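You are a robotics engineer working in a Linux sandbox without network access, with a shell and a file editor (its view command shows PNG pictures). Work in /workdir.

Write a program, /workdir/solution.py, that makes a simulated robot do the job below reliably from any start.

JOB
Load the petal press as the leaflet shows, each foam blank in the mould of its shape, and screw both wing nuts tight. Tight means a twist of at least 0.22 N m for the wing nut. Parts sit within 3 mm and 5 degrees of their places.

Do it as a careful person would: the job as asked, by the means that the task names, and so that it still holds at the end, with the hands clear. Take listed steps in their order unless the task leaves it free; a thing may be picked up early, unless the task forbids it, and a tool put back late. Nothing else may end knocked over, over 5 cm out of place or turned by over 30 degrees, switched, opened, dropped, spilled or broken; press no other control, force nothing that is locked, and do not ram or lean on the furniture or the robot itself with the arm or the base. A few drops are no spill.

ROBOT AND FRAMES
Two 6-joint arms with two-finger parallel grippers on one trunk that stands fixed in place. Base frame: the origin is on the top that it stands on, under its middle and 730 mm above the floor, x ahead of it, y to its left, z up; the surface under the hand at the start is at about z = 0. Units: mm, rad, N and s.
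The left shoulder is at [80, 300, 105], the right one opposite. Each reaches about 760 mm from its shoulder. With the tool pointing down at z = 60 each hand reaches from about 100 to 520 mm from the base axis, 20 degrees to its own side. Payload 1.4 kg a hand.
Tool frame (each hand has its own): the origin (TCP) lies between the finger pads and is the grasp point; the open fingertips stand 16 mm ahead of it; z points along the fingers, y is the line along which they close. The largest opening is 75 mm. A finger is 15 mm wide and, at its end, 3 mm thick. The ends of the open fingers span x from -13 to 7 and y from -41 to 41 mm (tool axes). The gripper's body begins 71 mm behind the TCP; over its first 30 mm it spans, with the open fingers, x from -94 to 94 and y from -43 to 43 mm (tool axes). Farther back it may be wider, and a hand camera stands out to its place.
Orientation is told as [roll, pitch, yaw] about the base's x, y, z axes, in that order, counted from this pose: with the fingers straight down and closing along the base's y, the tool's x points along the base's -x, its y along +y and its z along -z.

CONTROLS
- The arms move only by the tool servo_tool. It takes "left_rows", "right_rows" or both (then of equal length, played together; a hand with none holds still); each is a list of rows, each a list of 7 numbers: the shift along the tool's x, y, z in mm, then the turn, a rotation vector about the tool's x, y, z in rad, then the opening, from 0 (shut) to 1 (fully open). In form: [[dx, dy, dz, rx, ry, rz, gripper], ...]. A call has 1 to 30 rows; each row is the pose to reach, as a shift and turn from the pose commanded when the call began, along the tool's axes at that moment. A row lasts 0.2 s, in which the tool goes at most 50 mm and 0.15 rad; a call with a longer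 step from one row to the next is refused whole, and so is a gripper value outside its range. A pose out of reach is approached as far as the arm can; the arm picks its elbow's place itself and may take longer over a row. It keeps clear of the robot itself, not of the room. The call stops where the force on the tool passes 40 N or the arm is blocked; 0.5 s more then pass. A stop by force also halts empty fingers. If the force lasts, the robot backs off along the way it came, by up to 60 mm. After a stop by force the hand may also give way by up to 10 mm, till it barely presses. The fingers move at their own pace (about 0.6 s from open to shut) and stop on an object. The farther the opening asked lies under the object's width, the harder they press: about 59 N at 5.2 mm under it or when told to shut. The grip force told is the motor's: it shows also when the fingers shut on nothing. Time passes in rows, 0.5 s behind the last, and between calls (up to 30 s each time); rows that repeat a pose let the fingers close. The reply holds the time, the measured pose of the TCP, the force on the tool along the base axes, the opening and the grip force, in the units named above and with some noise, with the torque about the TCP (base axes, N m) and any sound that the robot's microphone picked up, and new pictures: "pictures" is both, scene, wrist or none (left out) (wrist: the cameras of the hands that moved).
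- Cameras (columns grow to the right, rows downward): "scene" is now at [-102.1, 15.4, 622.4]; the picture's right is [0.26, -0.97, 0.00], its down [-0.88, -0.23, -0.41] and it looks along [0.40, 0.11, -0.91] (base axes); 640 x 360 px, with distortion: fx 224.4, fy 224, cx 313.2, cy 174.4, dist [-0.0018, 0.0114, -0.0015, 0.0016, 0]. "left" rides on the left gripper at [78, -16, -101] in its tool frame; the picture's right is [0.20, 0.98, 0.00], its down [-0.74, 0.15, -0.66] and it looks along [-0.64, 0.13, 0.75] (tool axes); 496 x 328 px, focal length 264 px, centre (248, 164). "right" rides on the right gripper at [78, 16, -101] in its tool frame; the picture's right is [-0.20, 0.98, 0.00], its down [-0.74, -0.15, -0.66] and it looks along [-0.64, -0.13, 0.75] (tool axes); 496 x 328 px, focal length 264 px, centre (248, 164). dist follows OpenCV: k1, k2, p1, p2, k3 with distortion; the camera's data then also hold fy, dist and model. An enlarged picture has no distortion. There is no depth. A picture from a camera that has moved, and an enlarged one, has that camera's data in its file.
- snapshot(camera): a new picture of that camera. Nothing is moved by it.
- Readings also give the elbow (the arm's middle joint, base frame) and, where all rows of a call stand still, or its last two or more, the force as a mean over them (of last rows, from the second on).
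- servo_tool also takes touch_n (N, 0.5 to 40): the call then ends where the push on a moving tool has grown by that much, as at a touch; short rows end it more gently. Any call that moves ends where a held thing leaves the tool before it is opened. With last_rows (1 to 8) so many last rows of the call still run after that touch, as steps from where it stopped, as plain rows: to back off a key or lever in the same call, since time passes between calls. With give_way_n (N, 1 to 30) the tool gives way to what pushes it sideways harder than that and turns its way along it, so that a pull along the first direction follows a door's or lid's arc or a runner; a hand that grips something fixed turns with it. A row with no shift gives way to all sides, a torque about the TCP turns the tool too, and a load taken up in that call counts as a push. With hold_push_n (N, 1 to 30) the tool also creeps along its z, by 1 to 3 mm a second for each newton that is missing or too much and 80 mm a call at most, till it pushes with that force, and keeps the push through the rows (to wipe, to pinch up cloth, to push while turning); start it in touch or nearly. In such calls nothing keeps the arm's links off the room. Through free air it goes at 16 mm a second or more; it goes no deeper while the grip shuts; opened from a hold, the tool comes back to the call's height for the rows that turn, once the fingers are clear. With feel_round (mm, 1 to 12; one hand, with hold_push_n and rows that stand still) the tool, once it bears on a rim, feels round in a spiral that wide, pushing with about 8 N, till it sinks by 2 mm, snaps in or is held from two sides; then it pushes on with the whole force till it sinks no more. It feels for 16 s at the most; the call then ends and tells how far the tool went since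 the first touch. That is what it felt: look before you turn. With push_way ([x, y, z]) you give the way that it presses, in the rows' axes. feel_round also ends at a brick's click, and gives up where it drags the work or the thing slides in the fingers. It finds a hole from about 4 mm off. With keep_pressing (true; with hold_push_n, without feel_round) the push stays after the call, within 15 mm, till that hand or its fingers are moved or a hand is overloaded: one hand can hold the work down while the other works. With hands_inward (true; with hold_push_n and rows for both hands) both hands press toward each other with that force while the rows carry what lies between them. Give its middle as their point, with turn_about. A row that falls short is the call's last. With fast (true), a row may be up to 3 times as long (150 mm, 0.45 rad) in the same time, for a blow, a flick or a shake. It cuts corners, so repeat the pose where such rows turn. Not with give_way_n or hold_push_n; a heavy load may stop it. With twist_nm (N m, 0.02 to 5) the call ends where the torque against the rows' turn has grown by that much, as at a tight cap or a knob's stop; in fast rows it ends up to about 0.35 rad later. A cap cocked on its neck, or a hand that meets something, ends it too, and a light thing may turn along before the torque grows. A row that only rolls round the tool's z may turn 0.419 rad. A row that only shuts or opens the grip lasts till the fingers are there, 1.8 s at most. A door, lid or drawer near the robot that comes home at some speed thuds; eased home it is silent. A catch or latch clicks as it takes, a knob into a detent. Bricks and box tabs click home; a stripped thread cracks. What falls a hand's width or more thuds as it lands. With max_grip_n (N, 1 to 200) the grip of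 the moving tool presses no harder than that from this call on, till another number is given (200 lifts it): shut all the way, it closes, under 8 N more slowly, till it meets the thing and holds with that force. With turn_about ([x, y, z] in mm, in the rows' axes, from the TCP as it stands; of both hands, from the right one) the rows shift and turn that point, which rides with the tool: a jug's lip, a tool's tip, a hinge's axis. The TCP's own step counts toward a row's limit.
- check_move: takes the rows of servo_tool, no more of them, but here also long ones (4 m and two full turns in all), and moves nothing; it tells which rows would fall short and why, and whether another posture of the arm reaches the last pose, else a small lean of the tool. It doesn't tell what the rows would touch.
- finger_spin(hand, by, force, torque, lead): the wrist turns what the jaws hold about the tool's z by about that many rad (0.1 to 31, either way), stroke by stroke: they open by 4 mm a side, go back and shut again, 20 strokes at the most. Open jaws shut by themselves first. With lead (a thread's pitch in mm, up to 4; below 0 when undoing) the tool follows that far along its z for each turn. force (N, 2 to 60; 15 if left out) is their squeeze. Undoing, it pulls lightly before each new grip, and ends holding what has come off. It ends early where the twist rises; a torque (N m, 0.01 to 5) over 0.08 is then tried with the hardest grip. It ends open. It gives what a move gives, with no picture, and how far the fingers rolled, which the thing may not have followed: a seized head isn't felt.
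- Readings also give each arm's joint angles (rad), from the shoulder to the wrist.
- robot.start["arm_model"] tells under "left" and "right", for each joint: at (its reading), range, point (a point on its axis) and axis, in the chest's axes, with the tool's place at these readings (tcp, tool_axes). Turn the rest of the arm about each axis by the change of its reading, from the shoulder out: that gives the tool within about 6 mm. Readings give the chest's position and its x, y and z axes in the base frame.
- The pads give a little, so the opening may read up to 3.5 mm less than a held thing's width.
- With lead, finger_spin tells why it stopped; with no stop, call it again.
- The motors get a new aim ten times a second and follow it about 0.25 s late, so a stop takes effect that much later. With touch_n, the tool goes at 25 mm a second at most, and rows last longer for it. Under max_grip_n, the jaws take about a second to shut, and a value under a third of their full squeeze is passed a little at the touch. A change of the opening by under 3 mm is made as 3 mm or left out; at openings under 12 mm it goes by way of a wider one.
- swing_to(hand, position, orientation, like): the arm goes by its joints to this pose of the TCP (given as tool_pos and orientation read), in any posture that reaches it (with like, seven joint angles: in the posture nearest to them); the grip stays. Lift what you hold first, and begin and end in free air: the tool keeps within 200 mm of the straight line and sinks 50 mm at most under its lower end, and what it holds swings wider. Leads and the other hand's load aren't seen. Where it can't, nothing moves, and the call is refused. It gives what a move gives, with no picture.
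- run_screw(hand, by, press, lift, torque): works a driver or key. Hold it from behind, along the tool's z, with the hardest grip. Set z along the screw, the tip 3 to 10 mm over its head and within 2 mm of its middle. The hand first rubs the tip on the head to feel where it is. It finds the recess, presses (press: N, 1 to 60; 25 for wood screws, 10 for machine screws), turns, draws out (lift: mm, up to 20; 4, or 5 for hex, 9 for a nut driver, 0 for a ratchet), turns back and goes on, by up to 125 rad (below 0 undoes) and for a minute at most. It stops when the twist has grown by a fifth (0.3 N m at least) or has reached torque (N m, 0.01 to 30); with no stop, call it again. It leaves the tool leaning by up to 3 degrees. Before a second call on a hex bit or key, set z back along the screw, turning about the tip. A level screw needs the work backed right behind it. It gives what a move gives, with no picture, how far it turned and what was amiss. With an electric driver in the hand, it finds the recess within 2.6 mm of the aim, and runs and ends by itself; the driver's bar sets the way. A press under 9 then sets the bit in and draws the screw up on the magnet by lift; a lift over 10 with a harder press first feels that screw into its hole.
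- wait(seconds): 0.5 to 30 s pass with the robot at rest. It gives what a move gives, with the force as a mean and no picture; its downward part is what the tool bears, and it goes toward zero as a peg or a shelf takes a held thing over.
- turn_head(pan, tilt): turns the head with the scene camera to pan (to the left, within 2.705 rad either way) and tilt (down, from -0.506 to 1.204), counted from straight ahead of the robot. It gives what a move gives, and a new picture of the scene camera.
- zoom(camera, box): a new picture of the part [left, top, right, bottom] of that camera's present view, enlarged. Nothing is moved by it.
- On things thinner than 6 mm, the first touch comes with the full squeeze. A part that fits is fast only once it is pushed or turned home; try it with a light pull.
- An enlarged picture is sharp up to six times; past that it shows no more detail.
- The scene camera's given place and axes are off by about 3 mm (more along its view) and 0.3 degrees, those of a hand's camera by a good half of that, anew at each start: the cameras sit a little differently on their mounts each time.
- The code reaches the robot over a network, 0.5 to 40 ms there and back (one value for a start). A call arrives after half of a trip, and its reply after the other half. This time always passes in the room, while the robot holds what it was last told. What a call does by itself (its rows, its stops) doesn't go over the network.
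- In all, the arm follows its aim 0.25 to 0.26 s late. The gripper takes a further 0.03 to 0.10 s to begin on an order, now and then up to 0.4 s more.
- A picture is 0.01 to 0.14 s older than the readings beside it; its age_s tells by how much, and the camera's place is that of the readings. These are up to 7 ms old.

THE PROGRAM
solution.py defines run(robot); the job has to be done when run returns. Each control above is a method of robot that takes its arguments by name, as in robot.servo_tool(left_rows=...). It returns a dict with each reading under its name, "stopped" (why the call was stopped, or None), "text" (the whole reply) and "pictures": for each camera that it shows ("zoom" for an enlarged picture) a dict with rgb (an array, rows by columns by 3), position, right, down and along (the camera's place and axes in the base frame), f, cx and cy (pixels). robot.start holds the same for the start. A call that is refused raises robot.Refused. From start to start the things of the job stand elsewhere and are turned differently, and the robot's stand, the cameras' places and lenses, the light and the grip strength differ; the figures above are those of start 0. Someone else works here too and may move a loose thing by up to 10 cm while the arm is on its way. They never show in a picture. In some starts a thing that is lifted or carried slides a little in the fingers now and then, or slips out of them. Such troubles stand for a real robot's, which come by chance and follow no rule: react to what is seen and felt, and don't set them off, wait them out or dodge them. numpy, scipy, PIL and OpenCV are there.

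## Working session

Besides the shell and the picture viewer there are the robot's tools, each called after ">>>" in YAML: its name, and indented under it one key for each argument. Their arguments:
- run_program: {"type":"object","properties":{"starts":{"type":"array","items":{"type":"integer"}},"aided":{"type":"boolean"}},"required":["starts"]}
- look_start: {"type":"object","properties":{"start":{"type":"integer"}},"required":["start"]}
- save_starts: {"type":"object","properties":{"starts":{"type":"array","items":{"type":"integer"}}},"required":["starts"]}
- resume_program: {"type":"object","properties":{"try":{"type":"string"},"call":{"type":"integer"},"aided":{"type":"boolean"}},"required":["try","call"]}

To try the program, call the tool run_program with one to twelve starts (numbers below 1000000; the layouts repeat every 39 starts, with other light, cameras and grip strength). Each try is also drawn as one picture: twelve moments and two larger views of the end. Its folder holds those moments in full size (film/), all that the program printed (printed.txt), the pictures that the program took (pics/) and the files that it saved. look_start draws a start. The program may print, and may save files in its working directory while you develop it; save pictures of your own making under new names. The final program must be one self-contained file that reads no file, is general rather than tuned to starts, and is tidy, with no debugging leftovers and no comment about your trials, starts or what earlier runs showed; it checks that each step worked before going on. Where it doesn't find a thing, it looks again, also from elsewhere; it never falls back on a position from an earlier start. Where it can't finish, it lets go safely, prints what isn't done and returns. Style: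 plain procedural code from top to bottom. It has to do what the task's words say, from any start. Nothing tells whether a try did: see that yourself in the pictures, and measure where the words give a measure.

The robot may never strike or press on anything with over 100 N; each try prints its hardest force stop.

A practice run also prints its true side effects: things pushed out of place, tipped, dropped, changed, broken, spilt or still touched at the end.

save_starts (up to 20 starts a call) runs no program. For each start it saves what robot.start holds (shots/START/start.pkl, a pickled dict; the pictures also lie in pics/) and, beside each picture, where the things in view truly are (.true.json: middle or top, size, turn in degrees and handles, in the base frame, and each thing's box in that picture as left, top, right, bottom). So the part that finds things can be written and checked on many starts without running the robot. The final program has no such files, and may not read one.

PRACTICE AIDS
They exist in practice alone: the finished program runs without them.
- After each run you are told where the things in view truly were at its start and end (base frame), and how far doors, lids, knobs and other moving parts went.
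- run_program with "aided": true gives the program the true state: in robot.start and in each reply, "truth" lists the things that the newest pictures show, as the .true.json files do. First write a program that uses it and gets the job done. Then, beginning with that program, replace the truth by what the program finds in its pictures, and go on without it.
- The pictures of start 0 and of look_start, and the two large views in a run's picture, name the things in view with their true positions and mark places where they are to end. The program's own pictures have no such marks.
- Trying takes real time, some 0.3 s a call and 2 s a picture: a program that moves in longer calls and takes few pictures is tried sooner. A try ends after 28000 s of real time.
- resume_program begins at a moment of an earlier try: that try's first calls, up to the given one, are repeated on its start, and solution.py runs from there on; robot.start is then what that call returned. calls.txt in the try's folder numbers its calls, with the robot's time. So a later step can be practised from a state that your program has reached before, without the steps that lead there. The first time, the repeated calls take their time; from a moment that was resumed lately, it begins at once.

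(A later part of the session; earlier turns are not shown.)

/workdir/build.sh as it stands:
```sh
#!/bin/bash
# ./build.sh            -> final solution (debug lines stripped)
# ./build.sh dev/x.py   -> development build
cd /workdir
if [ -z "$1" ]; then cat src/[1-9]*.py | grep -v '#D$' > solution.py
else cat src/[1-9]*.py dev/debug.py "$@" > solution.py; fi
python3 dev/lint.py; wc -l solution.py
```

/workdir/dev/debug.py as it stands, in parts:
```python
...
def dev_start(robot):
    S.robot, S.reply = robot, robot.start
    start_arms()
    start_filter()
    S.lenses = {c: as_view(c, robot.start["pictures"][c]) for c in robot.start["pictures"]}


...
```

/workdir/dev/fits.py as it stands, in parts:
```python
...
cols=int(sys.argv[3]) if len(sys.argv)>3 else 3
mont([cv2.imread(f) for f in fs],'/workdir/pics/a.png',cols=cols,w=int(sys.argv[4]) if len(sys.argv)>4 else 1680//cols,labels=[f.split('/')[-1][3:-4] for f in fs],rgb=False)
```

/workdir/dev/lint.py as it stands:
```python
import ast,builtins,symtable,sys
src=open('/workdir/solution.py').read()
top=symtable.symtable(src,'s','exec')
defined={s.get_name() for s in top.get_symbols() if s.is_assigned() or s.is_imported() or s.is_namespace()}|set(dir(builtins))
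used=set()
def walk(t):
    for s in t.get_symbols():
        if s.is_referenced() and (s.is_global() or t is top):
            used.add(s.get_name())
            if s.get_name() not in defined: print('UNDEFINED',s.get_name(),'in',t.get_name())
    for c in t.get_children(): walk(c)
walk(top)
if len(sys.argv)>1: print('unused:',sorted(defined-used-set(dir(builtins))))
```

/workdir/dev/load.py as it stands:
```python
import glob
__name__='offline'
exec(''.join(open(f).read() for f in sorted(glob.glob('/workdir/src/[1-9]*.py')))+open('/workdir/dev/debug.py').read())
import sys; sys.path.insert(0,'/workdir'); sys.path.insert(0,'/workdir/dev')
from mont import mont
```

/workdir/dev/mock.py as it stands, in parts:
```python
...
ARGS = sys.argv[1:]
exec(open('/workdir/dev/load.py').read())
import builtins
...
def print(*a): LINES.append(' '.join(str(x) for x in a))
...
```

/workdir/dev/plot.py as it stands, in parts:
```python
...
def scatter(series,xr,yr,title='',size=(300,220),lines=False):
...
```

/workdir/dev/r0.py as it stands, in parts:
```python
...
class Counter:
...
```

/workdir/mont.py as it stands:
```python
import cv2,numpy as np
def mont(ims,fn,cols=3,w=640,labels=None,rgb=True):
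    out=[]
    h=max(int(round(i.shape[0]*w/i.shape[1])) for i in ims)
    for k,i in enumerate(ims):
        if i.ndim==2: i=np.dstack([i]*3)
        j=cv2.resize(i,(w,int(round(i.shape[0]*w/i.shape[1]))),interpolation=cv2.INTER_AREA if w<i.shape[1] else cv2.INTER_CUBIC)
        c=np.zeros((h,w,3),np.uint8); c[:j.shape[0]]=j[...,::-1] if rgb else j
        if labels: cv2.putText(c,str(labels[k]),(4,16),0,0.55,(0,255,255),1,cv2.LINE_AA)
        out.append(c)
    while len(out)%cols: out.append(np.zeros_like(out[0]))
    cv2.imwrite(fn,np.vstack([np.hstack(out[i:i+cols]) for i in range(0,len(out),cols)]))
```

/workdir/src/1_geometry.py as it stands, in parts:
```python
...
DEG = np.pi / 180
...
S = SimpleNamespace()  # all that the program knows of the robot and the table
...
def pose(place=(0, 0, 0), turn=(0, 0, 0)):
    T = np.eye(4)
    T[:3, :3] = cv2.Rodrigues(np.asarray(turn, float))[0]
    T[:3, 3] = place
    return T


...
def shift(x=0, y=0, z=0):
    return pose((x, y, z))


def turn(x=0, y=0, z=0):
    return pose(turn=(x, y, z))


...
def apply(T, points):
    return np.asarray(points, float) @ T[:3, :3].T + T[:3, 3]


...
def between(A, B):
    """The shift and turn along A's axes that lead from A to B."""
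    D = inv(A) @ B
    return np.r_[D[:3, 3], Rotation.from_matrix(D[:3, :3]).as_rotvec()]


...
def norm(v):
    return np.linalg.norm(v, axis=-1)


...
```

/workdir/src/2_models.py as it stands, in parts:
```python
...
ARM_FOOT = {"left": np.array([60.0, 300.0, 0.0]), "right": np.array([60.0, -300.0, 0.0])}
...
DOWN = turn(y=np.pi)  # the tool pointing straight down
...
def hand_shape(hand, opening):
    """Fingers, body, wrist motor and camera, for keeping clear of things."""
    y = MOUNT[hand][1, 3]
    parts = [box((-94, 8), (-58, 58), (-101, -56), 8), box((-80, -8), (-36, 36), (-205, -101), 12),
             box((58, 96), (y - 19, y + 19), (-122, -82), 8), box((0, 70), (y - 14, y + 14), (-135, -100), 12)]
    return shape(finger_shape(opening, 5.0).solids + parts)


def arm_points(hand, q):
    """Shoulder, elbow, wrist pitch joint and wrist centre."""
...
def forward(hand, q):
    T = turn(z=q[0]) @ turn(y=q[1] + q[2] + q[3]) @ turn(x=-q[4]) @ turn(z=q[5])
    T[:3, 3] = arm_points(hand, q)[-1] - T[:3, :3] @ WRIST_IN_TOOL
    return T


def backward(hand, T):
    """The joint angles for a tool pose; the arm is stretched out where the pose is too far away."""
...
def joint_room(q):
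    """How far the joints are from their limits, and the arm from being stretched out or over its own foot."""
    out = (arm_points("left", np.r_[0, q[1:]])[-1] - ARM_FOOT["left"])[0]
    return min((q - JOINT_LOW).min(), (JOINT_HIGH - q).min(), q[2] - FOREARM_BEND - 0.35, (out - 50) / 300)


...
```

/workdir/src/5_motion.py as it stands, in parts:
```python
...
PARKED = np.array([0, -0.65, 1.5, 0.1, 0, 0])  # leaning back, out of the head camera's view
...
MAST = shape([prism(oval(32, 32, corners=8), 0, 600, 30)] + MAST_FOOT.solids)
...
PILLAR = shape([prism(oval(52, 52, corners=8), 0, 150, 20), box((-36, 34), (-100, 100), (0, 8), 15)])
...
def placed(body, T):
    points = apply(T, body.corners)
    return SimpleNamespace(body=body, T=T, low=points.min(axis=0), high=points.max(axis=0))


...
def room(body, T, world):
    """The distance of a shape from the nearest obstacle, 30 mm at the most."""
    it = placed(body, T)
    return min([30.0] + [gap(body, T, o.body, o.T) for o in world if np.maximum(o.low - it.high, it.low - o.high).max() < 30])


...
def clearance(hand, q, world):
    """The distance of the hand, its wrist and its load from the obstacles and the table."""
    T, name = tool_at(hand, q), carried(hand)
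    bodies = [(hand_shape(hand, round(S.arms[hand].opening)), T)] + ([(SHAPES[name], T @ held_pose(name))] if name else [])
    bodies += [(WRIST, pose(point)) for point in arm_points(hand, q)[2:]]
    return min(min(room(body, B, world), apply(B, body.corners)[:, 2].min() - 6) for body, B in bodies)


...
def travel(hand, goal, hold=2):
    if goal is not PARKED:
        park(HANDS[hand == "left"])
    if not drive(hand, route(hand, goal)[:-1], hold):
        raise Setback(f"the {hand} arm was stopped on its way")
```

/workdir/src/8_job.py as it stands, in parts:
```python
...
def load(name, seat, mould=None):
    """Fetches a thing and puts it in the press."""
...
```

>>> resume_program:
  try: "runs/036_start7"
  call: 86
  aided: true

```text
start 7: the program ran to its end; ended at 299 s after 126 calls; force stops 0; side effects: press cover0 is still touched; picture: runs/037_start7/film.png
truly, at the start (base frame, mm): press base middle [400.0, 187.0, 59.0], turned 106.0 degrees; petal mould middle [362.0, 647.0, 12.0], turned -120.0 degrees; leaf blank middle [375.0, 385.0, 16.0], turned -90.0 degrees; mould cover middle [491.0, -184.0, 12.0], turned -79.0 degrees; petal mould middle [539.0, 504.0, 12.0], turned -178.0 degrees; lily blank middle [480.0, 385.0, 16.0], turned -90.0 degrees; mould cover middle [370.0, -142.0, 12.0], turned 83.0 degrees; petal mould middle [208.0, 518.0, 12.0], turned 59.0 degrees; tulip blank middle [270.0, 385.0, 16.0], turned -90.0 degrees; mould cover middle [232.0, -146.0, 12.0], turned 33.0 degrees; clamp bar middle [440.0, 5.0, 13.0], turned 0.0 degrees; washer middle [315.0, 35.0, 15.0], turned 90.0 degrees; washer middle [315.0, -27.0, 15.0], turned 90.0 degrees; wing nut middle [160.0, 34.0, 9.0], turned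 -135.0 degrees; wing nut middle [232.0, -44.0, 15.0], turned -36.0 degrees; parts board middle [375.0, 485.0, 7.0], turned -90.0 degrees
truly, at the end (base frame, mm): press base middle [400.0, 187.0, 59.0], turned 106.0 degrees; petal mould middle [399.0, 187.0, 20.0], turned 106.0 degrees; leaf blank middle [400.0, 188.0, 24.0], turned -74.0 degrees; mould cover middle [400.0, 190.0, 128.0], turned -74.0 degrees; petal mould middle [539.0, 504.0, 12.0], turned -178.0 degrees; lily blank middle [480.0, 385.0, 16.0], turned -90.0 degrees; mould cover middle [370.0, -142.0, 12.0], turned 83.0 degrees; petal mould middle [208.0, 518.0, 12.0], turned 59.0 degrees; tulip blank middle [270.0, 385.0, 16.0], turned -90.0 degrees; mould cover middle [232.0, -146.0, 12.0], turned 33.0 degrees; clamp bar middle [440.0, 5.0, 13.0], turned 0.0 degrees; washer middle [315.0, 35.0, 15.0], turned 90.0 degrees; washer middle [315.0, -27.0, 15.0], turned 90.0 degrees; wing nut middle [160.0, 34.0, 9.0], turned -135.0 degrees; wing nut middle [235.0, -45.0, 14.0], turned -36.0 degrees; leaflet middle [648.0, 159.0, 133.0], turned -89.0 degrees
```

```bash
cd /workdir && grep "sent\|align\|STEP\|travel\|gripped" runs/037_start7/log.txt | cut -c1-200 | awk 'NR>8' | head -90
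```

```text
   gripped leaf: 29.7 of 34.0, 2.8 N
       sent left 6 aim-q [-0.18 -0.76 -1.37  0.57 -0.27  0.14] lag- [-0.35 -1.2  -0.84 -0.19 -0.79 -0.61] lag+ [0.15 1.01 0.35 0.19 0.33 0.75] left joints allow a turn about the tool's z of: [0.175, -
   travel left legs=2 checks=19 margin=-0 least 21 ends 18 22
       sent left 15 aim-q [-0.53  0.78  0.67  0.11  0.62 -1.26] lag- [-0.35 -0.89 -1.21 -0.26 -0.79 -0.61] lag+ [0.15 0.93 0.46 0.45 0.33 0.75] left joints allow a turn about the tool's z of: [1.047, 
   travel left legs=2 checks=19 margin=-0 least 13 ends 22 13
       sent left 11 aim-q [-0.77  0.7   0.78 -0.65 -0.52 -1.17] lag- [-0.47 -0.86 -1.25 -0.19 -0.85 -1.03] lag+ [0.18 0.82 0.61 0.21 0.53 0.87] left joints allow a turn about the tool's z of: [1.047, 
       sent left 5 aim-q [-0.45  0.82  0.67 -0.31  0.32 -0.75] lag- [-0.68 -0.84 -1.29 -0.52 -0.85 -1.13] lag+ [0.24 0.74 0.73 0.31 0.53 0.89] left joints allow a turn about the tool's z of: [1.047, -
       sent left 3 aim-q [-0.26 -0.13 -0.17 -0.1  -0.27 -0.04] lag- [-0.68 -0.85 -1.28 -0.37 -0.85 -1.13] lag+ [0.24 0.79 0.69 0.27 0.53 0.89] left joints allow a turn about the tool's z of: [1.047, -
   align 1 [ 0.16  0.26  0.36  0.37 -0.36 -0.2 ]
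       sent left 5 aim-q [-0.18  1.4  -0.16 -0.21 -0.24 -0.12] lag- [-0.68 -0.85 -1.28 -0.37 -0.85 -1.13] lag+ [0.24 0.79 0.69 0.27 0.53 0.89] left joints allow a turn about the tool's z of: [1.047, -
       sent left 3 aim-q [-0.16  1.38 -0.12  0.86 -0.83 -0.19] lag- [-0.68 -0.85 -1.28 -0.37 -0.85 -1.13] lag+ [0.24 0.79 0.69 0.27 0.53 0.89] left joints allow a turn about the tool's z of: [1.047, -
       sent left 5 aim-q [-0.45 -1.14 -1.1   0.39 -0.03 -0.18] lag- [-0.68 -0.85 -1.28 -0.37 -0.85 -1.13] lag+ [0.24 0.79 0.69 0.27 0.53 0.89] left joints allow a turn about the tool's z of: [1.047, -
STEP blue cover
   travel left legs=1 checks=1 margin=-0 least 19 ends 17 30
       sent left 25 aim-q [-1.44 -0.45  0.1  -1.06  1.39  0.31] lag- [-0.68 -1.06 -1.16 -0.4  -0.85 -1.13] lag+ [0.24 0.85 0.66 0.35 0.53 0.89] left joints allow a turn about the tool's z of: [1.745, 
   travel right legs=1 checks=1 margin=-0 least 30 ends 30 30
       sent right 25 aim-q [ 0.27  0.51  0.22 -0.16  0.59  0.53] lag- [-0.23 -1.3  -0.73 -1.01 -0.48 -0.61] lag+ [0.27 0.89 1.04 0.56 0.43 0.67] right joints allow a turn about the tool's z of: [0.349
       sent right 5 aim-q [-0.33 -1.81  1.19 -1.08  0.66 -0.93] lag- [-0.23 -1.22 -0.31 -0.89 -0.51 -0.58] lag+ [0.27 0.62 0.92 0.14 0.54 0.57] right joints allow a turn about the tool's z of: [0.349,
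       sent right 5 aim-q [-0.42  0.85  0.78 -0.84 -0.5  -0.61] lag- [-0.3  -1.63 -0.37 -1.02 -0.54 -0.82] lag+ [0.29 0.74 1.11 0.18 0.62 0.64] right joints allow a turn about the tool's z of: [0.349,
       sent right 3 aim-q [-0.08 -0.32  0.16 -0.01  0.06  0.21] lag- [-0.3  -1.63 -0.3  -0.89 -0.54 -0.82] lag+ [0.29 0.74 0.88 0.14 0.62 0.64] right joints allow a turn about the tool's z of: [0.349,
   align 1 [ 0.7   0.74 -0.43 -0.01 -0.49  0.29]
       sent right 3 aim-q [-0.09 -0.29  0.1  -0.04  0.05  0.2 ] lag- [-0.3  -1.63 -0.3  -0.89 -0.54 -0.82] lag+ [0.29 0.74 0.88 0.14 0.62 0.64] right joints allow a turn about the tool's z of: [0.349,
   gripped blue cover: 55.4 of 56.0, 53.3 N
       sent right 6 aim-q [-0.07 -1.43 -1.92  0.82  0.   -0.02] lag- [-0.3  -1.63 -0.3  -0.89 -0.54 -0.82] lag+ [0.29 0.74 0.88 0.14 0.62 0.64] right joints allow a turn about the tool's z of: [0.349,
   travel right legs=2 checks=13 margin=-0 least 20 ends 17 26
       sent right 42 aim-q [ 0.08  0.74  0.65 -0.8   0.43 -0.56] lag- [-0.3  -1.49 -0.72 -1.01 -0.54 -0.82] lag+ [0.29 0.7  1.   0.56 0.62 0.64] right joints allow a turn about the tool's z of: [3.84,
       sent right 5 aim-q [-0.16  1.04  0.82 -1.44 -0.1   0.56] lag- [-0.26 -1.5  -0.65 -0.86 -0.5  -0.64] lag+ [0.14 0.72 0.75 0.52 0.49 0.59] right joints allow a turn about the tool's z of: [0.175,
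       sent right 5 aim-q [-0.36  1.57  1.66 -2.94 -0.51 -0.02] lag- [-0.26 -1.56 -0.66 -1.27 -0.5  -0.64] lag+ [0.14 0.95 0.8  0.63 0.49 0.59] right joints allow a turn about the tool's z of: [0.0, -
       sent right 3 aim-q [-0.37  1.61  1.82 -3.14 -0.57  0.08] lag- [-0.26 -1.56 -0.66 -1.27 -0.5  -0.64] lag+ [0.14 0.95 0.8  0.63 0.49 0.59] right joints allow a turn about the tool's z of: [0.175,
       sent right 5 aim-q [ 0.03 -1.25 -1.2   0.84 -0.01  0.12] lag- [-0.26 -1.56 -0.66 -1.27 -0.5  -0.64] lag+ [0.14 0.95 0.8  0.63 0.49 0.59] right joints allow a turn about the tool's z of: [3.84, 
   travel right legs=1 checks=1 margin=-0 least 24 ends 24 30
       sent right 32 aim-q [-2.08 -0.12  0.7  -0.94  1.18  1.98] lag- [-0.26 -1.34 -1.04 -1.31 -0.5  -0.64] lag+ [0.14 0.88 0.91 0.78 0.49 0.59] right joints allow a turn about the tool's z of: [1.745
   travel left legs=1 checks=1 margin=-0 least 30 ends 30 30
       sent left 32 aim-q [ 0.02  0.67  0.78  0.32 -0.61  1.24] lag- [-0.68 -1.06 -1.16 -0.4  -0.85 -1.13] lag+ [0.24 0.85 0.66 0.35 0.53 0.89] left joints allow a turn about the tool's z of: [0.175, 
       sent left 4 aim-q [-0.1   0.62  0.62 -0.88  0.46 -0.48] lag- [-0.26 -1.02 -1.18 -0.39 -0.68 -1.2 ] lag+ [0.12 0.72 0.74 0.33 0.48 1.13] left joints allow a turn about the tool's z of: [0.175, -
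       sent left 5 aim-q [-0.09  0.25  1.15 -0.97  0.55  0.43] lag- [-0.15 -1.   -1.16 -0.73 -0.68 -0.78] lag+ [0.09 0.65 0.66 0.43 0.48 1.01] left joints allow a turn about the tool's z of: [0.0, -4.
       sent left 3 aim-q [ 0.27 -0.29 -0.07  0.01 -0.11  0.07] lag- [-0.15 -0.92 -1.25 -0.9  -0.68 -0.78] lag+ [0.09 0.37 1.   0.48 0.48 1.01] left joints allow a turn about the tool's z of: [0.0, -4.
       sent left 3 aim-q [-0.21 -0.01 -0.12 -0.14 -0.12 -0.  ] lag- [-0.15 -0.92 -1.25 -0.9  -0.68 -0.78] lag+ [0.09 0.37 1.   0.48 0.48 1.01] left hand out of reach, approached as far as the arm can:
       sent left 3 aim-q [-0.    0.08 -0.17 -0.25 -0.09 -0.14] lag- [-0.15 -0.92 -1.25 -0.9  -0.68 -0.78] lag+ [0.09 0.37 1.   0.48 0.48 1.01] left hand out of reach, approached as far as the arm can:
   align 3 [ 0.24 -0.67  0.8   0.37 -0.11 -0.01]
       sent left 3 aim-q [ 0.06  0.09 -0.18 -0.24 -0.08 -0.08] lag- [-0.15 -0.92 -1.25 -0.9  -0.68 -0.78] lag+ [0.09 0.37 1.   0.48 0.48 1.01] left joints allow a turn about the tool's z of: [0.175, -
   gripped blue cover: 55.4 of 56.0, 53.2 N
       sent left 6 aim-q [-0.06 -1.49 -1.58 -0.03 -0.27  0.12] lag- [-0.15 -0.92 -1.25 -0.9  -0.68 -0.78] lag+ [0.09 0.37 1.   0.48 0.48 1.01] left joints allow a turn about the tool's z of: [0.175, -
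   travel left legs=2 checks=19 margin=-0 least 18 ends 17 19
       sent left 25 aim-q [ 0.54  0.78 -0.76 -0.71 -2.56 -0.12] lag- [-0.15 -1.32 -1.48 -0.79 -0.68 -0.78] lag+ [0.09 0.48 1.06 0.12 0.48 1.01] left joints allow a turn about the tool's z of: [0.873, 
       sent left 3 aim-q [ 0.05 -1.17  0.71 -1.41 -2.68  0.12] lag- [-0.24 -1.38 -1.06 -0.67 -1.1  -0.36] lag+ [0.41 0.69 0.94 0.02 0.6  0.89] left joints allow a turn about the tool's z of: [1.047, -
       sent left 3 aim-q [ 0.11 -0.46  0.72 -1.   -2.39  1.29] lag- [-0.24 -1.38 -1.06 -0.67 -1.1  -0.36] lag+ [0.41 0.69 0.94 0.02 0.6  0.89] left joints allow a turn about the tool's z of: [1.047, -
       sent left 3 aim-q [ 0.18 -1.2  -0.28 -1.1  -2.52  1.16] lag- [-0.24 -1.38 -1.01 -0.9  -1.52 -0.36] lag+ [0.41 0.69 0.79 0.08 0.72 0.89] left joints allow a turn about the tool's z of: [1.047, -
       sent left 3 aim-q [ 0.07 -0.5   0.04 -1.02 -2.28  1.11] lag- [-0.24 -1.38 -1.01 -0.9  -1.52 -0.36] lag+ [0.41 0.69 0.79 0.08 0.84 0.89] left joints allow a turn about the tool's z of: [1.047, -
       sent left 3 aim-q [ 0.1  -0.33 -0.14 -0.4  -2.28  1.13] lag- [-0.24 -1.38 -1.01 -0.9  -1.52 -0.36] lag+ [0.41 0.69 0.79 0.08 0.96 0.89] left joints allow a turn about the tool's z of: [1.047, -
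       sent left 3 aim-q [ 0.09 -0.34 -0.11 -0.41 -2.26  1.12] lag- [-0.24 -1.38 -1.01 -0.9  -1.52 -0.36] lag+ [0.41 0.69 0.79 0.08 1.08 0.89] left joints allow a turn about the tool's z of: [1.047, -
       sent left 3 aim-q [ 0.11 -0.35 -0.11 -0.42 -2.26  1.03] lag- [-0.24 -1.38 -1.01 -0.9  -1.52 -0.36] lag+ [0.41 0.69 0.79 0.08 1.2  0.89] left joints allow a turn about the tool's z of: [1.047, -
       sent left 3 aim-q [ 0.11 -0.34 -0.07 -0.4  -1.16  0.58] lag- [-0.24 -1.38 -1.01 -0.9  -1.52 -0.36] lag+ [0.41 0.69 0.79 0.08 1.32 0.89] left joints allow a turn about the tool's z of: [1.047, -
       sent left 3 aim-q [ 0.08 -0.38 -0.06 -0.48 -2.27  0.99] lag- [-0.24 -1.38 -1.01 -0.9  -1.52 -0.36] lag+ [0.41 0.69 0.79 0.08 1.32 0.89] left joints allow a turn about the tool's z of: [1.047, -
       sent left 3 aim-q [ 0.1  -0.35 -0.11 -0.41 -2.32  1.04] lag- [-0.24 -1.38 -1.01 -0.9  -1.52 -0.36] lag+ [0.41 0.69 0.79 0.08 1.44 0.89] left joints allow a turn about the tool's z of: [1.047, -
       sent left 3 aim-q [ 0.09 -0.35 -0.09 -0.43 -2.3   1.02] lag- [-0.24 -1.38 -1.01 -0.9  -1.52 -0.36] lag+ [0.41 0.69 0.79 0.08 1.52 0.89] left joints allow a turn about the tool's z of: [1.047, -
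       sent left 3 aim-q [ 0.07 -0.31 -0.15 -0.4  -2.3   1.01] lag- [-0.24 -1.38 -1.01 -0.9  -1.52 -0.36] lag+ [0.41 0.69 0.79 0.08 1.52 0.89] left joints allow a turn about the tool's z of: [1.047, -
       sent left 3 aim-q [ 0.1  -0.35 -0.13 -0.38 -2.3   1.04] lag- [-0.24 -1.38 -1.01 -0.9  -1.52 -0.36] lag+ [0.41 0.69 0.79 0.08 1.52 0.89] left joints allow a turn about the tool's z of: [1.047, -
       sent left 3 aim-q [ 0.09 -0.35 -0.09 -0.43 -2.29  1.04] lag- [-0.24 -1.38 -1.01 -0.9  -1.52 -0.36] lag+ [0.41 0.69 0.79 0.08 1.52 0.89] left joints allow a turn about the tool's z of: [1.047, -
       sent left 3 aim-q [ 0.1  -0.35 -0.11 -0.41 -2.29  1.05] lag- [-0.24 -1.38 -1.01 -0.9  -1.52 -0.36] lag+ [0.41 0.69 0.79 0.08 1.52 0.89] left joints allow a turn about the tool's z of: [1.047, -
       sent left 3 aim-q [ 0.11 -0.35 -0.11 -0.42 -2.26  0.94] lag- [-0.24 -1.38 -1.01 -0.9  -1.52 -0.36] lag+ [0.41 0.69 0.79 0.08 1.52 0.89] left joints allow a turn about the tool's z of: [1.047, -
   align 13 [ 0.57  2.22  0.03  1.06 -0.4   0.11]
       sent left 3 aim-q [ 0.11 -0.28 -0.2   0.23 -2.34  0.3 ] lag- [-0.24 -1.38 -1.01 -0.9  -1.52 -0.36] lag+ [0.41 0.69 0.79 0.08 1.52 0.89] left joints allow a turn about the tool's z of: [1.047, -
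       sent left 3 aim-q [ 0.1  -0.34 -0.16 -0.36 -2.29  0.28] lag- [-0.24 -1.38 -1.01 -0.9  -1.52 -0.36] lag+ [0.41 0.69 0.79 0.08 1.52 0.89] left joints allow a turn about the tool's z of: [1.047, -
       sent left 3 aim-q [ 0.09 -0.34 -0.11 -0.41 -2.26  0.27] lag- [-0.24 -1.38 -1.01 -0.9  -1.52 -0.36] lag+ [0.41 0.69 0.79 0.08 1.52 0.89] left joints allow a turn about the tool's z of: [1.047, -
       sent left 3 aim-q [ 0.1  -0.35 -0.11 -0.41 -2.26  0.28] lag- [-0.24 -1.38 -1.01 -0.9  -1.52 -0.36] lag+ [0.41 0.69 0.79 0.08 1.52 0.89] left joints allow a turn about the tool's z of: [1.047, -
       sent left 3 aim-q [ 0.09 -0.32 -0.14 -0.4  -2.23  0.27] lag- [-0.24 -1.38 -1.01 -0.9  -1.52 -0.36] lag+ [0.41 0.69 0.79 0.08 1.52 0.89] left joints allow a turn about the tool's z of: [1.047, -
       sent left 3 aim-q [ 0.13 -0.44  0.06 -0.54 -1.08  0.21] lag- [-0.24 -1.38 -1.01 -0.9  -1.52 -0.36] lag+ [0.41 0.69 0.79 0.08 1.52 0.89] left joints allow a turn about the tool's z of: [1.047, -
       sent left 3 aim-q [ 0.2  -0.29 -0.16 -0.38 -2.4   0.27] lag- [-0.24 -1.38 -1.01 -0.9  -1.52 -0.36] lag+ [0.41 0.69 0.79 0.08 1.52 0.89] left joints allow a turn about the tool's z of: [1.047, -
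       sent left 3 aim-q [ 0.05 -0.36 -0.05 -0.73 -1.2   0.61] lag- [-0.24 -1.38 -1.01 -0.9  -1.52 -0.36] lag+ [0.41 0.69 0.79 0.08 1.52 0.89] left joints allow a turn about the tool's z of: [1.047, -
       sent left 3 aim-q [ 0.12 -0.3  -0.25 -1.   -2.5   1.12] lag- [-0.24 -1.38 -1.01 -0.9  -1.52 -0.36] lag+ [0.41 0.69 0.79 0.08 1.52 0.89] left joints allow a turn about the tool's z of: [1.047, -
       sent left 3 aim-q [ 0.1  -0.35 -0.08 -1.15 -2.57  1.15] lag- [-0.24 -1.38 -1.01 -0.9  -1.52 -0.36] lag+ [0.41 0.69 0.79 0.08 1.52 0.89] left joints allow a turn about the tool's z of: [1.047, -
       sent left 3 aim-q [ 0.08 -0.37 -0.08 -1.13 -2.54  1.13] lag- [-0.24 -1.38 -1.01 -0.9  -1.52 -0.36] lag+ [0.41 0.69 0.79 0.08 1.52 0.89] left joints allow a turn about the tool's z of: [1.047, -
       sent left 3 aim-q [ 0.06 -0.23 -0.25 -0.97 -2.47  1.06] lag- [-0.24 -1.38 -1.01 -0.9  -1.52 -0.36] lag+ [0.41 0.69 0.79 0.08 1.52 0.89] left joints allow a turn about the tool's z of: [1.047, -
       sent left 3 aim-q [ 0.11 -0.32 -0.14 -1.12 -2.49  0.99] lag- [-0.24 -1.38 -1.01 -0.9  -1.52 -0.36] lag+ [0.41 0.69 0.79 0.08 1.52 0.89] left joints allow a turn about the tool's z of: [1.047, -
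       sent left 3 aim-q [ 0.1  -0.35 -0.11 -1.14 -2.49  1.02] lag- [-0.24 -1.38 -1.01 -0.9  -1.52 -0.36] lag+ [0.41 0.69 0.79 0.08 1.52 0.89] left joints allow a turn about the tool's z of: [1.047, -
   align 13 [-0.27  3.31 -0.52  1.81 -0.41  0.2 ]
       sent left 3 aim-q [ 0.1  -0.37 -0.07 -1.16 -2.44  1.06] lag- [-0.24 -1.38 -1.01 -0.9  -1.52 -0.36] lag+ [0.41 0.69 0.79 0.08 1.52 0.89] left joints allow a turn about the tool's z of: [1.047, -
       sent left 3 aim-q [ 0.09 -0.34 -0.11 -1.12 -2.42  1.04] lag- [-0.24 -1.38 -1.01 -0.9  -1.52 -0.36] lag+ [0.41 0.69 0.79 0.08 1.52 0.89] left joints allow a turn about the tool's z of: [1.047, -
       sent left 3 aim-q [ 0.1  -0.35 -0.11 -1.12 -2.42  1.06] lag- [-0.24 -1.38 -1.01 -0.9  -1.52 -0.36] lag+ [0.41 0.69 0.79 0.08 1.52 0.89] left joints allow a turn about the tool's z of: [1.047, -
       sent left 3 aim-q [ 0.09 -0.27 -0.22 -1.05 -2.42  1.05] lag- [-0.24 -1.38 -1.01 -0.9  -1.52 -0.36] lag+ [0.41 0.69 0.79 0.08 1.52 0.89] left joints allow a turn about the tool's z of: [1.047, -
       sent left 3 aim-q [ 0.08 -0.37 -0.08 -1.16 -2.41  1.04] lag- [-0.24 -1.38 -1.01 -0.9  -1.52 -0.36] lag+ [0.41 0.69 0.79 0.08 1.52 0.89] left joints allow a turn about the tool's z of: [1.047, -
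       sent left 3 aim-q [ 0.1  -0.35 -0.11 -1.13 -2.41  1.06] lag- [-0.24 -1.38 -1.01 -0.9  -1.52 -0.36] lag+ [0.41 0.69 0.79 0.08 1.52 0.89] left joints allow a turn about the tool's z of: [1.047, -
       sent left 3 aim-q [ 0.09 -0.35 -0.09 -1.15 -2.38  1.05] lag- [-0.24 -1.38 -1.01 -0.9  -1.52 -0.36] lag+ [0.41 0.69 0.79 0.08 1.52 0.89] left joints allow a turn about the tool's z of: [1.047, -
       sent left 3 aim-q [ 0.09 -0.34 -0.11 -1.12 -2.38  1.05] lag- [-0.24 -1.38 -1.01 -0.9  -1.52 -0.36] lag+ [0.41 0.69 0.79 0.08 1.52 0.89] left joints allow a turn about the tool's z of: [1.047, -
       sent left 3 aim-q [ 0.09 -0.34 -0.11 -1.12 -2.38  1.05] lag- [-0.24 -1.38 -1.01 -0.9  -1.52 -0.36] lag+ [0.41 0.69 0.79 0.08 1.52 0.89] left joints allow a turn about the tool's z of: [1.047, -
       sent left 3 aim-q [ 0.13 -0.36 -0.06 -1.15 -2.38  1.09] lag- [-0.24 -1.38 -1.01 -0.9  -1.52 -0.36] lag+ [0.41 0.69 0.79 0.08 1.52 0.89] left joints allow a turn about the tool's z of: [1.047, -
       sent left 3 aim-q [ 0.07 -0.36 -0.06 -1.14 -2.29  1.03] lag- [-0.24 -1.38 -1.01 -0.9  -1.52 -0.36] lag+ [0.41 0.69 0.79 0.08 1.52 0.89] left joints allow a turn about the tool's z of: [1.047, -
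       sent left 3 aim-q [ 0.1  -0.32 -0.16 -1.06 -2.29  1.05] lag- [-0.24 -1.38 -1.01 -0.9  -1.52 -0.36] lag+ [0.41 0.69 0.79 0.08 1.52 0.89] left joints allow a turn about the tool's z of: [1.047, -
       sent left 3 aim-q [ 0.11 -0.35 -0.11 -1.12 -2.29  0.95] lag- [-0.24 -1.38 -1.01 -0.9  -1.52 -0.36] lag+ [0.41 0.69 0.79 0.08 1.52 0.89] left joints allow a turn about the tool's z of: [1.047, -
```

```bash
cd /workdir && grep "out of reach" runs/037_start7/log.txt | cut -c130-400; grep -n "relay\|way left" runs/037_start7/log.txt; grep -rho "hand out of reach.\{0,150\}" runs/*/log.txt runs/*/printed.txt | sort | uniq -c | head
```

```text
48 0.48 1.01] left hand out of reach, approached as far as the arm can: row 1 (row 1: the arm would meet the robot's body; short by 4.0 mm and 0.017 rad) | left joints allow a turn about the tool's z of: [0.0, -4.0
48 0.48 1.01] left hand out of reach, approached as far as the arm can: row 1 (row 1: the arm would meet the robot's body; short by 4.0 mm and 0.052 rad) | left joints allow a turn about the tool's z of: [0.0, -4.0
3:   plan leaf: 3 ways from 9.9, direct 10.0, relay inf
4:   way left [  3.86  -0.   -12.61  -0.   -16.    -0.  ]
20:   plan leaf: 3 ways from 9.9, direct 7.9, relay inf
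64:   plan blue cover: 7 ways from 5.2, direct inf, relay 5.3
84:   plan blue cover: 7 ways from 5.2, direct inf, relay 5.3
85:   relay [ 67.94 125.23   0.  ] 5.7570226284859105
96:   plan blue cover: 7 ways from 5.2, direct 5.2, relay inf
97:   way left [ 32.91   0.   -17.94  -0.   -12.    -0.  ]
119:   plan blue cover: 7 ways from 5.2, direct 4.3, relay inf
      1 hand out of reach, approached as far as the arm can: row 1 (row 1: the arm would meet the robot's body; short by 4.0 mm and 0.017 rad) | left joints allow a turn about
      1 hand out of reach, approached as far as the arm can: row 1 (row 1: the arm would meet the robot's body; short by 4.0 mm and 0.052 rad) | left joints allow a turn about
```

```bash
cd /workdir && cat > dev/e8.py <<'P'


def run(robot):
    dev_start(robot)
    travel("right", PARKED)
    hand = "left"
    travel(hand, backward(hand, shift(230, 170, 150) @ turn(z=-0.6) @ DOWN))
    rng = np.random.default_rng(1)
    out = []
    while len(out) < 420:
        p = rng.uniform((0, 20, 10), (230, 330, 130))
        T = pose(p, (*rng.normal(0, 0.25, 2), 0)) @ turn(z=rng.uniform(-np.pi, np.pi)) @ DOWN
        q = backward(hand, T)
        if joint_room(q) < 3 * DEG or abs(q[0]) > 1.9 or norm(between(forward(hand, q), T)) > 1e-3: continue
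        c = clearance(hand, q, [placed(*f) for f in S.fixtures])
        if c < -5 or (c >= 30 and rng.random() < 0.6): continue
        origin = forward(hand, S.arms[hand].aim)
        path = [S.arms[hand].aim + (q - S.arms[hand].aim) * k / 8 for k in range(1, 9)]
        try:
            r = robot.check_move(left_rows=[[*between(origin, forward(hand, a)).tolist(), 1.0] for a in path])
        except robot.Refused as e:
            print("refused", e); continue
        out.append((q, c, r["text"]))
    pickle.dump(out, open("probe.pkl", "wb"))
P
./build.sh dev/e8.py
```

```text
1888 solution.py
```

>>> run_program:
  starts: [7]

```text
start 7: the program ran to its end; ended at 8 s after 422 calls; force stops 0; side effects: none; picture: runs/038_start7/film.png
truly, at the start (base frame, mm): press base middle [400.0, 187.0, 59.0], turned 106.0 degrees; petal mould middle [362.0, 647.0, 12.0], turned -120.0 degrees; leaf blank middle [375.0, 385.0, 16.0], turned -90.0 degrees; mould cover middle [491.0, -184.0, 12.0], turned -79.0 degrees; petal mould middle [539.0, 504.0, 12.0], turned -178.0 degrees; lily blank middle [480.0, 385.0, 16.0], turned -90.0 degrees; mould cover middle [370.0, -142.0, 12.0], turned 83.0 degrees; petal mould middle [208.0, 518.0, 12.0], turned 59.0 degrees; tulip blank middle [270.0, 385.0, 16.0], turned -90.0 degrees; mould cover middle [232.0, -146.0, 12.0], turned 33.0 degrees; clamp bar middle [440.0, 5.0, 13.0], turned 0.0 degrees; washer middle [315.0, 35.0, 15.0], turned 90.0 degrees; washer middle [315.0, -27.0, 15.0], turned 90.0 degrees; wing nut middle [160.0, 34.0, 9.0], turned -135.0 degrees; wing nut middle [232.0, -44.0, 15.0], turned -36.0 degrees; parts board middle [375.0, 485.0, 7.0], turned -90.0 degrees
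truly, at the end (base frame, mm): press base middle [400.0, 187.0, 59.0], turned 106.0 degrees; petal mould middle [362.0, 647.0, 12.0], turned -120.0 degrees; leaf blank middle [375.0, 385.0, 16.0], turned -90.0 degrees; mould cover middle [491.0, -184.0, 12.0], turned -79.0 degrees; petal mould middle [539.0, 504.0, 12.0], turned -178.0 degrees; lily blank middle [480.0, 385.0, 16.0], turned -90.0 degrees; mould cover middle [370.0, -142.0, 12.0], turned 83.0 degrees; tulip blank middle [270.0, 385.0, 16.0], turned -90.0 degrees; mould cover middle [232.0, -146.0, 12.0], turned 33.0 degrees; clamp bar middle [440.0, 5.0, 13.0], turned 0.0 degrees; washer middle [315.0, 35.0, 15.0], turned 90.0 degrees; washer middle [315.0, -27.0, 15.0], turned 90.0 degrees; wing nut middle [160.0, 34.0, 9.0], turned -135.0 degrees; wing nut middle [232.0, -44.0, 15.0], turned -36.0 degrees; parts board middle [375.0, -95.0, 7.0], turned -90.0 degrees; parts board middle [375.0, 485.0, 7.0], turned -90.0 degrees
```

```bash
cd /workdir && cat > /tmp/p.py <<'P'
import pickle,re,collections
exec(open('dev/load.py').read())
out=pickle.load(open('runs/038_start7/probe.pkl','rb'))
print(collections.Counter(re.sub(r'[-\d.]+','#',t)[:130] for q,c,t in out).most_common(6))
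rows=[]
for q,c,t in out:
    bad=bool(re.search(r'row 8',t)) or bool(re.search(r'rows? [^(]*8',t))
    T=forward('left',q)
    cm=room(hand_shape('left',75),T,[placed(MAST,pose())]); cp=room(hand_shape('left',75),T,[placed(PILLAR,pose(ARM_FOOT['left']))])
    pts=apply(T,hand_shape('left',75).points)
    rows.append((bad,norm(pts[:,:2]).min(),norm(pts[:,:2]-ARM_FOOT['left'][:2]).min(),norm(T[:2,3]),norm(arm_points('left',q)[3,:2]),q/DEG,T[:3,3],t))
print(sum(r[0] for r in rows),len(rows))
for r in sorted([r for r in rows if r[0]],key=lambda r:-r[1])[:14]: print(np.array(r[1:5]),r[5].round(),r[6].round(),r[7][-150:].replace('\n',' ')[:110])
for lo in range(20,110,8):
    s=[r[0] for r in rows if lo<=r[1]<lo+8]; print(lo,len(s),sum(s))
P
python3 /tmp/p.py
```

```text
[('every row is in reach', 341), ("left hand would fall short: row # (row #: the arm would meet the robot's body; short by # mm and # rad; no clear posture reaches t", 53), ("left hand would fall short: row #, # (row #: the arm would meet the robot's body; short by # mm and # rad; no clear posture reache", 22), ("left hand would fall short: row #, #, # (row #: the arm would meet the robot's body; short by # mm and # rad; no clear posture rea", 4)]
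79 420
[319.05  18.35 366.1  449.48] [ 36. -17. 133.  76. -23.  28.] [171. 324.  83.] .0 mm and 0.07 rad; no clear posture reaches the last pose from here; it does with the tool turned by [-0.209,
[318.32  43.73 358.19 423.84] [ 61. -31. 138.  84. -23. -50.] [175. 312. 110.] 0 mm and 0.157 rad; no clear posture reaches the last pose from here; it does with the tool turned by [-0.227,
[317.62  51.79 363.12 426.89] [ 64. -26. 148.  73. -35. -50.] [199. 304.  86.] 0 mm and 0.297 rad; no clear posture reaches the last pose from here; it does with the tool turned by [-0.087,
[302.44  64.89 372.59 371.29] [  6. -30. 146.  61.  -6.  48.] [177. 328.  38.] 4.0 mm and 0.0 rad; no clear posture reaches the last pose from here; it does with the tool turned by [-0.192,
[295.6   28.56 375.73 388.04] [ 10. -31. 133.  63.  -8.   7.] [214. 309.  96.] .0 mm and 0.035 rad; no clear posture reaches the last pose from here; it does with the tool turned by [-0.175
[290.    17.76 372.31 348.81] [ 24. -59. 146.  69.  -3. -97.] [208. 309. 101.] 0 mm and 0.175 rad; no clear posture reaches the last pose from here; it does with the tool turned by [-0.122,
[275.23  51.83 338.48 421.53] [ 28. -20. 139.  75.  -6. -54.] [163. 296.  63.] .0 mm and 0.209 rad; no clear posture reaches the last pose from here; it does with the tool turned by [0.035,
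[269.07  51.15 371.08 331.99] [ -5. -45. 150.  65.  -6. 102.] [197. 314.  45.] 9.0 mm and 0.175 rad; no clear posture reaches the last pose from here; it does with the tool turned by [0.07,
[263.83   0.98 328.52 335.07] [ -7. -35. 135.  83.   3.   2.] [126. 303. 101.] ld fall short: row 7, 8 (row 7: the arm would meet the robot's body; short by 14.0 mm and 0.035 rad; no clear 
[263.45  53.76 353.64 365.72] [ 12. -36. 149.  67. -21.  97.] [178. 306.  32.] 0 mm and 0.087 rad; no clear posture reaches the last pose from here; it does with the tool turned by [-0.017,
[262.62   5.81 302.31 384.61] [  7. -19. 139.  75. -15.   5.] [137. 270.  67.] .0 mm and 0.052 rad; no clear posture reaches the last pose from here; it does with the tool turned by [0.157,
[253.32   3.36 318.68 315.56] [-13. -47. 138.  76.  -0.   6.] [141. 286.  96.] .0 mm and 0.035 rad; no clear posture reaches the last pose from here; it does with the tool turned by [-0.209
[251.23  44.09 307.75 342.21] [-19.  -4. 136.  65.  -1.   1.] [165. 260.  32.] .0 mm and 0.035 rad; no clear posture reaches the last pose from here; it does with the tool turned by [-0.105
[248.57  48.51 361.87 306.89] [-22. -34. 151.  66.   5.  81.] [176. 316.  33.] 12.0 mm and 0.07 rad; no clear posture reaches the last pose from here; it does with the tool turned by [0.122
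20 5 3
28 16 3
36 16 0
44 19 1
52 21 1
60 18 1
68 12 2
76 12 1
84 16 1
92 20 2
100 19 4
108 24 7
```

```bash
cd /workdir && cat > /tmp/p.py <<'P'
import pickle,re,collections
exec(open('dev/load.py').read())
out=pickle.load(open('runs/038_start7/probe.pkl','rb'))
def seg(P,a,b):
    t=np.clip((P-a)@(b-a)/((b-a)@(b-a)),0,1); return norm(P-a-t[:,None]*(b-a))
X=[];Y=[]
for q,c,t in out:
    bad='fall short' in t
    T=forward('left',q); H=hand_shape('left',75)
    pts=apply(T,H.points); J=arm_points('left',q); F=ARM_FOOT['left']
    X.append([seg(pts,F,J[0]).min(),seg(pts,J[0],J[1]).min(),norm(pts[:,:2]).min(),seg(J[2:],J[0],J[1]).min(),seg(pts,J[1],J[2]).min(),*q/DEG,T[2,3]]);Y.append(bad)
X=np.array(X);Y=np.array(Y)
import matplotlib; matplotlib.use('Agg'); import matplotlib.pyplot as plt
f,ax=plt.subplots(1,3,figsize=(15,5))
for a,(i,j) in zip(ax,((0,1),(2,1),(7,8))):
    a.scatter(X[:,i],X[:,j],c=np.where(Y,'r','g'),s=12);a.set_xlabel(i);a.set_ylabel(j);a.grid()
plt.tight_layout();plt.savefig('pics/a.png',dpi=80)
P
python3 /tmp/p.py
```

```text
Traceback (most recent call last):
  File "/tmp/p.py", line 13, in <module>
    import matplotlib; matplotlib.use('Agg'); import matplotlib.pyplot as plt
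    ^^^^^^^^^^^^^^^^^
ModuleNotFoundError: No module named 'matplotlib'
```

View /workdir/pics/a.png

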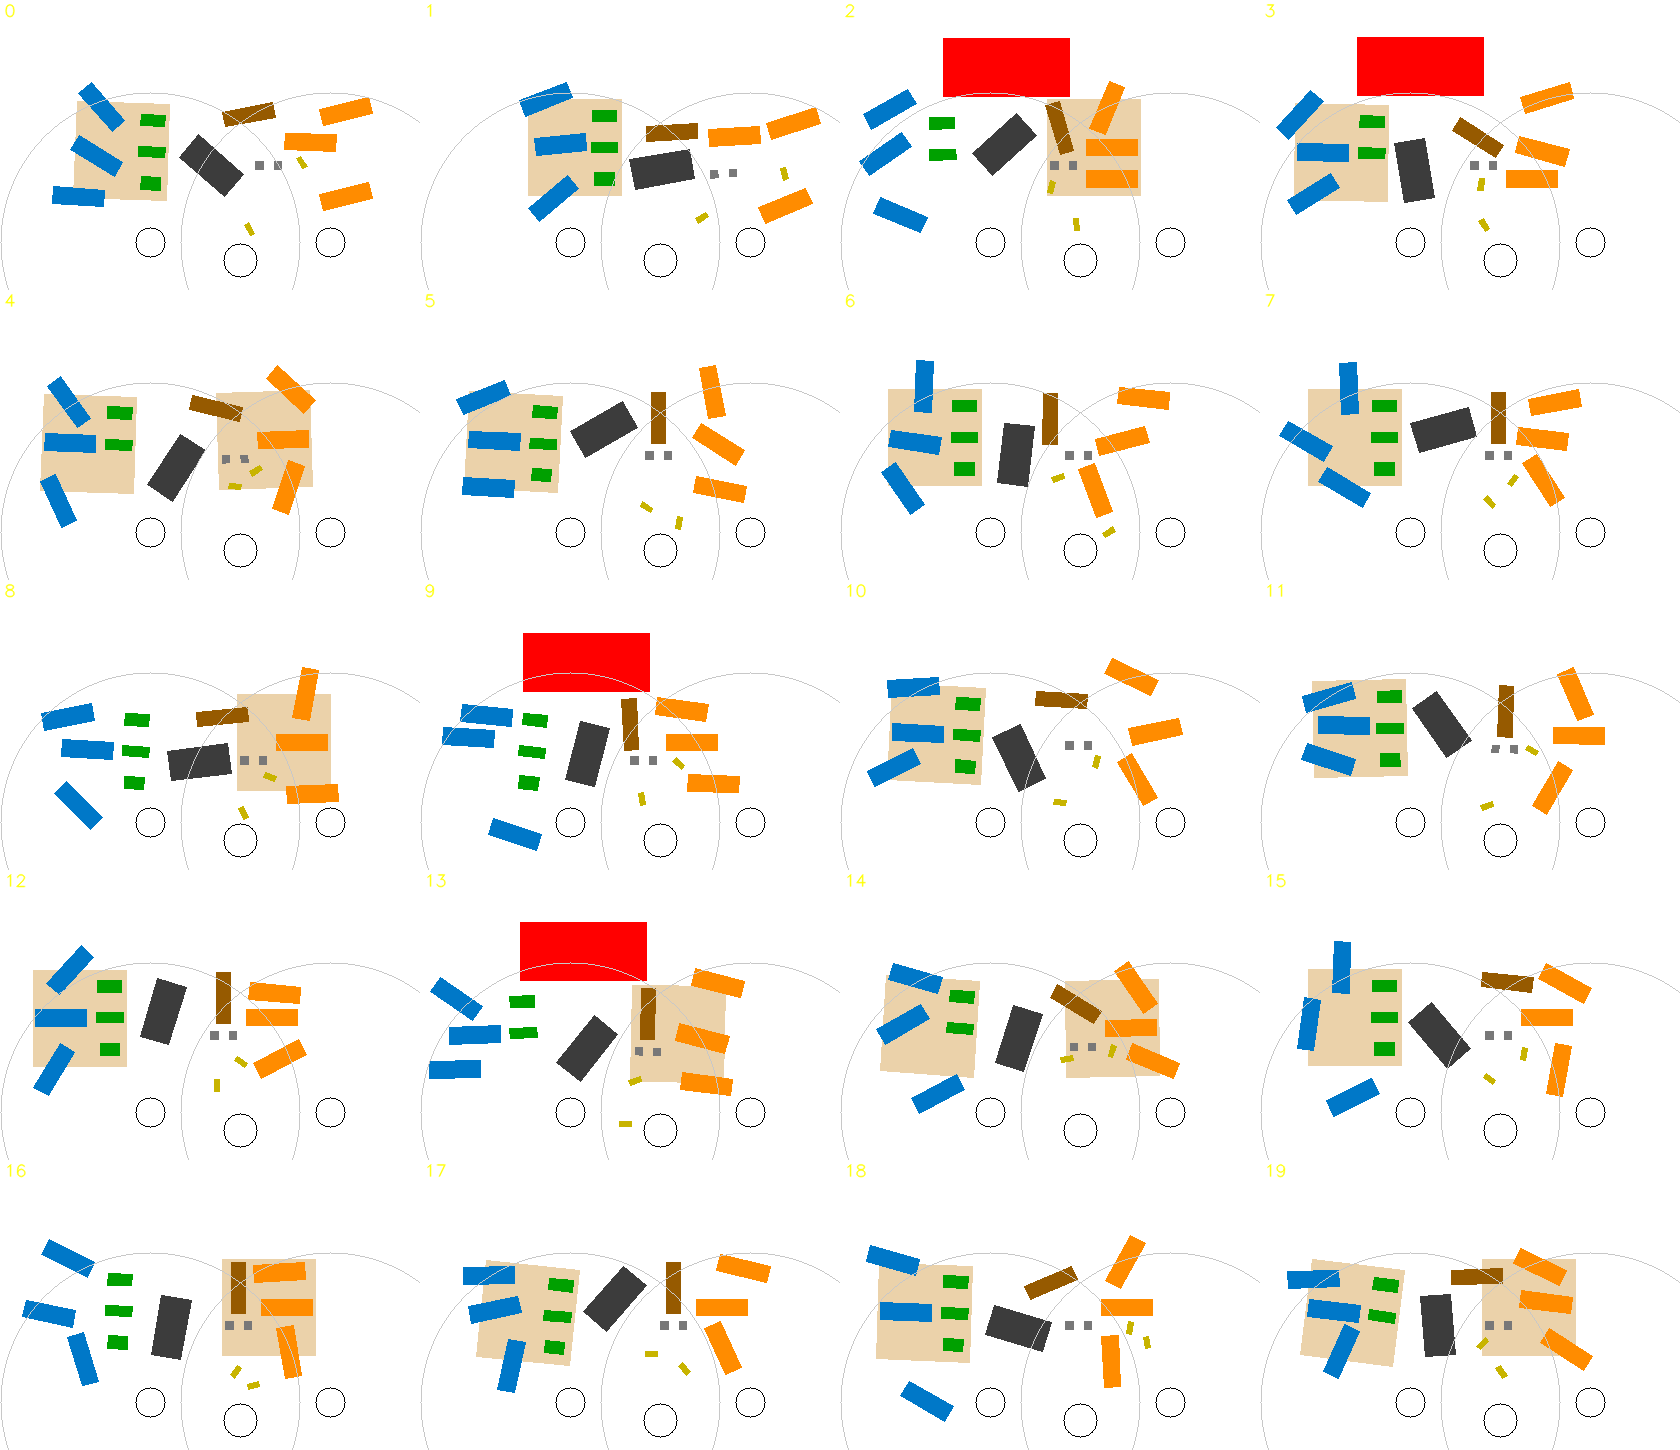

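```bash
cd /workdir && sed -i '/^import matplotlib/,$d' /tmp/p.py && cat >> /tmp/p.py <<'P'
def scatter(pairs):
    ims=[]
    for i,j in pairs:
        im=np.full((420,420,3),255,np.uint8); x,y=X[:,i],X[:,j]
        u=30+(x-x.min())/np.ptp(x)*380; v=390-(y-y.min())/np.ptp(y)*380
        for a,b,c in zip(u,v,Y): cv2.circle(im,(int(a),int(b)),2,(0,0,255) if c else (0,160,0),-1)
        for k in range(5):
            cv2.putText(im,f"{x.min()+np.ptp(x)*k/4:.0f}",(int(20+90*k),412),0,0.4,0); cv2.putText(im,f"{y.min()+np.ptp(y)*k/4:.0f}",(0,int(392-94*k)),0,0.4,0)
        cv2.putText(im,f"x={i} y={j}",(300,20),0,0.5,0); ims.append(im)
    cv2.imwrite('pics/a.png',np.hstack(ims))
scatter(((0,1),(2,0),(6,7)))
P
python3 /tmp/p.py
```

```text
(no output)
```

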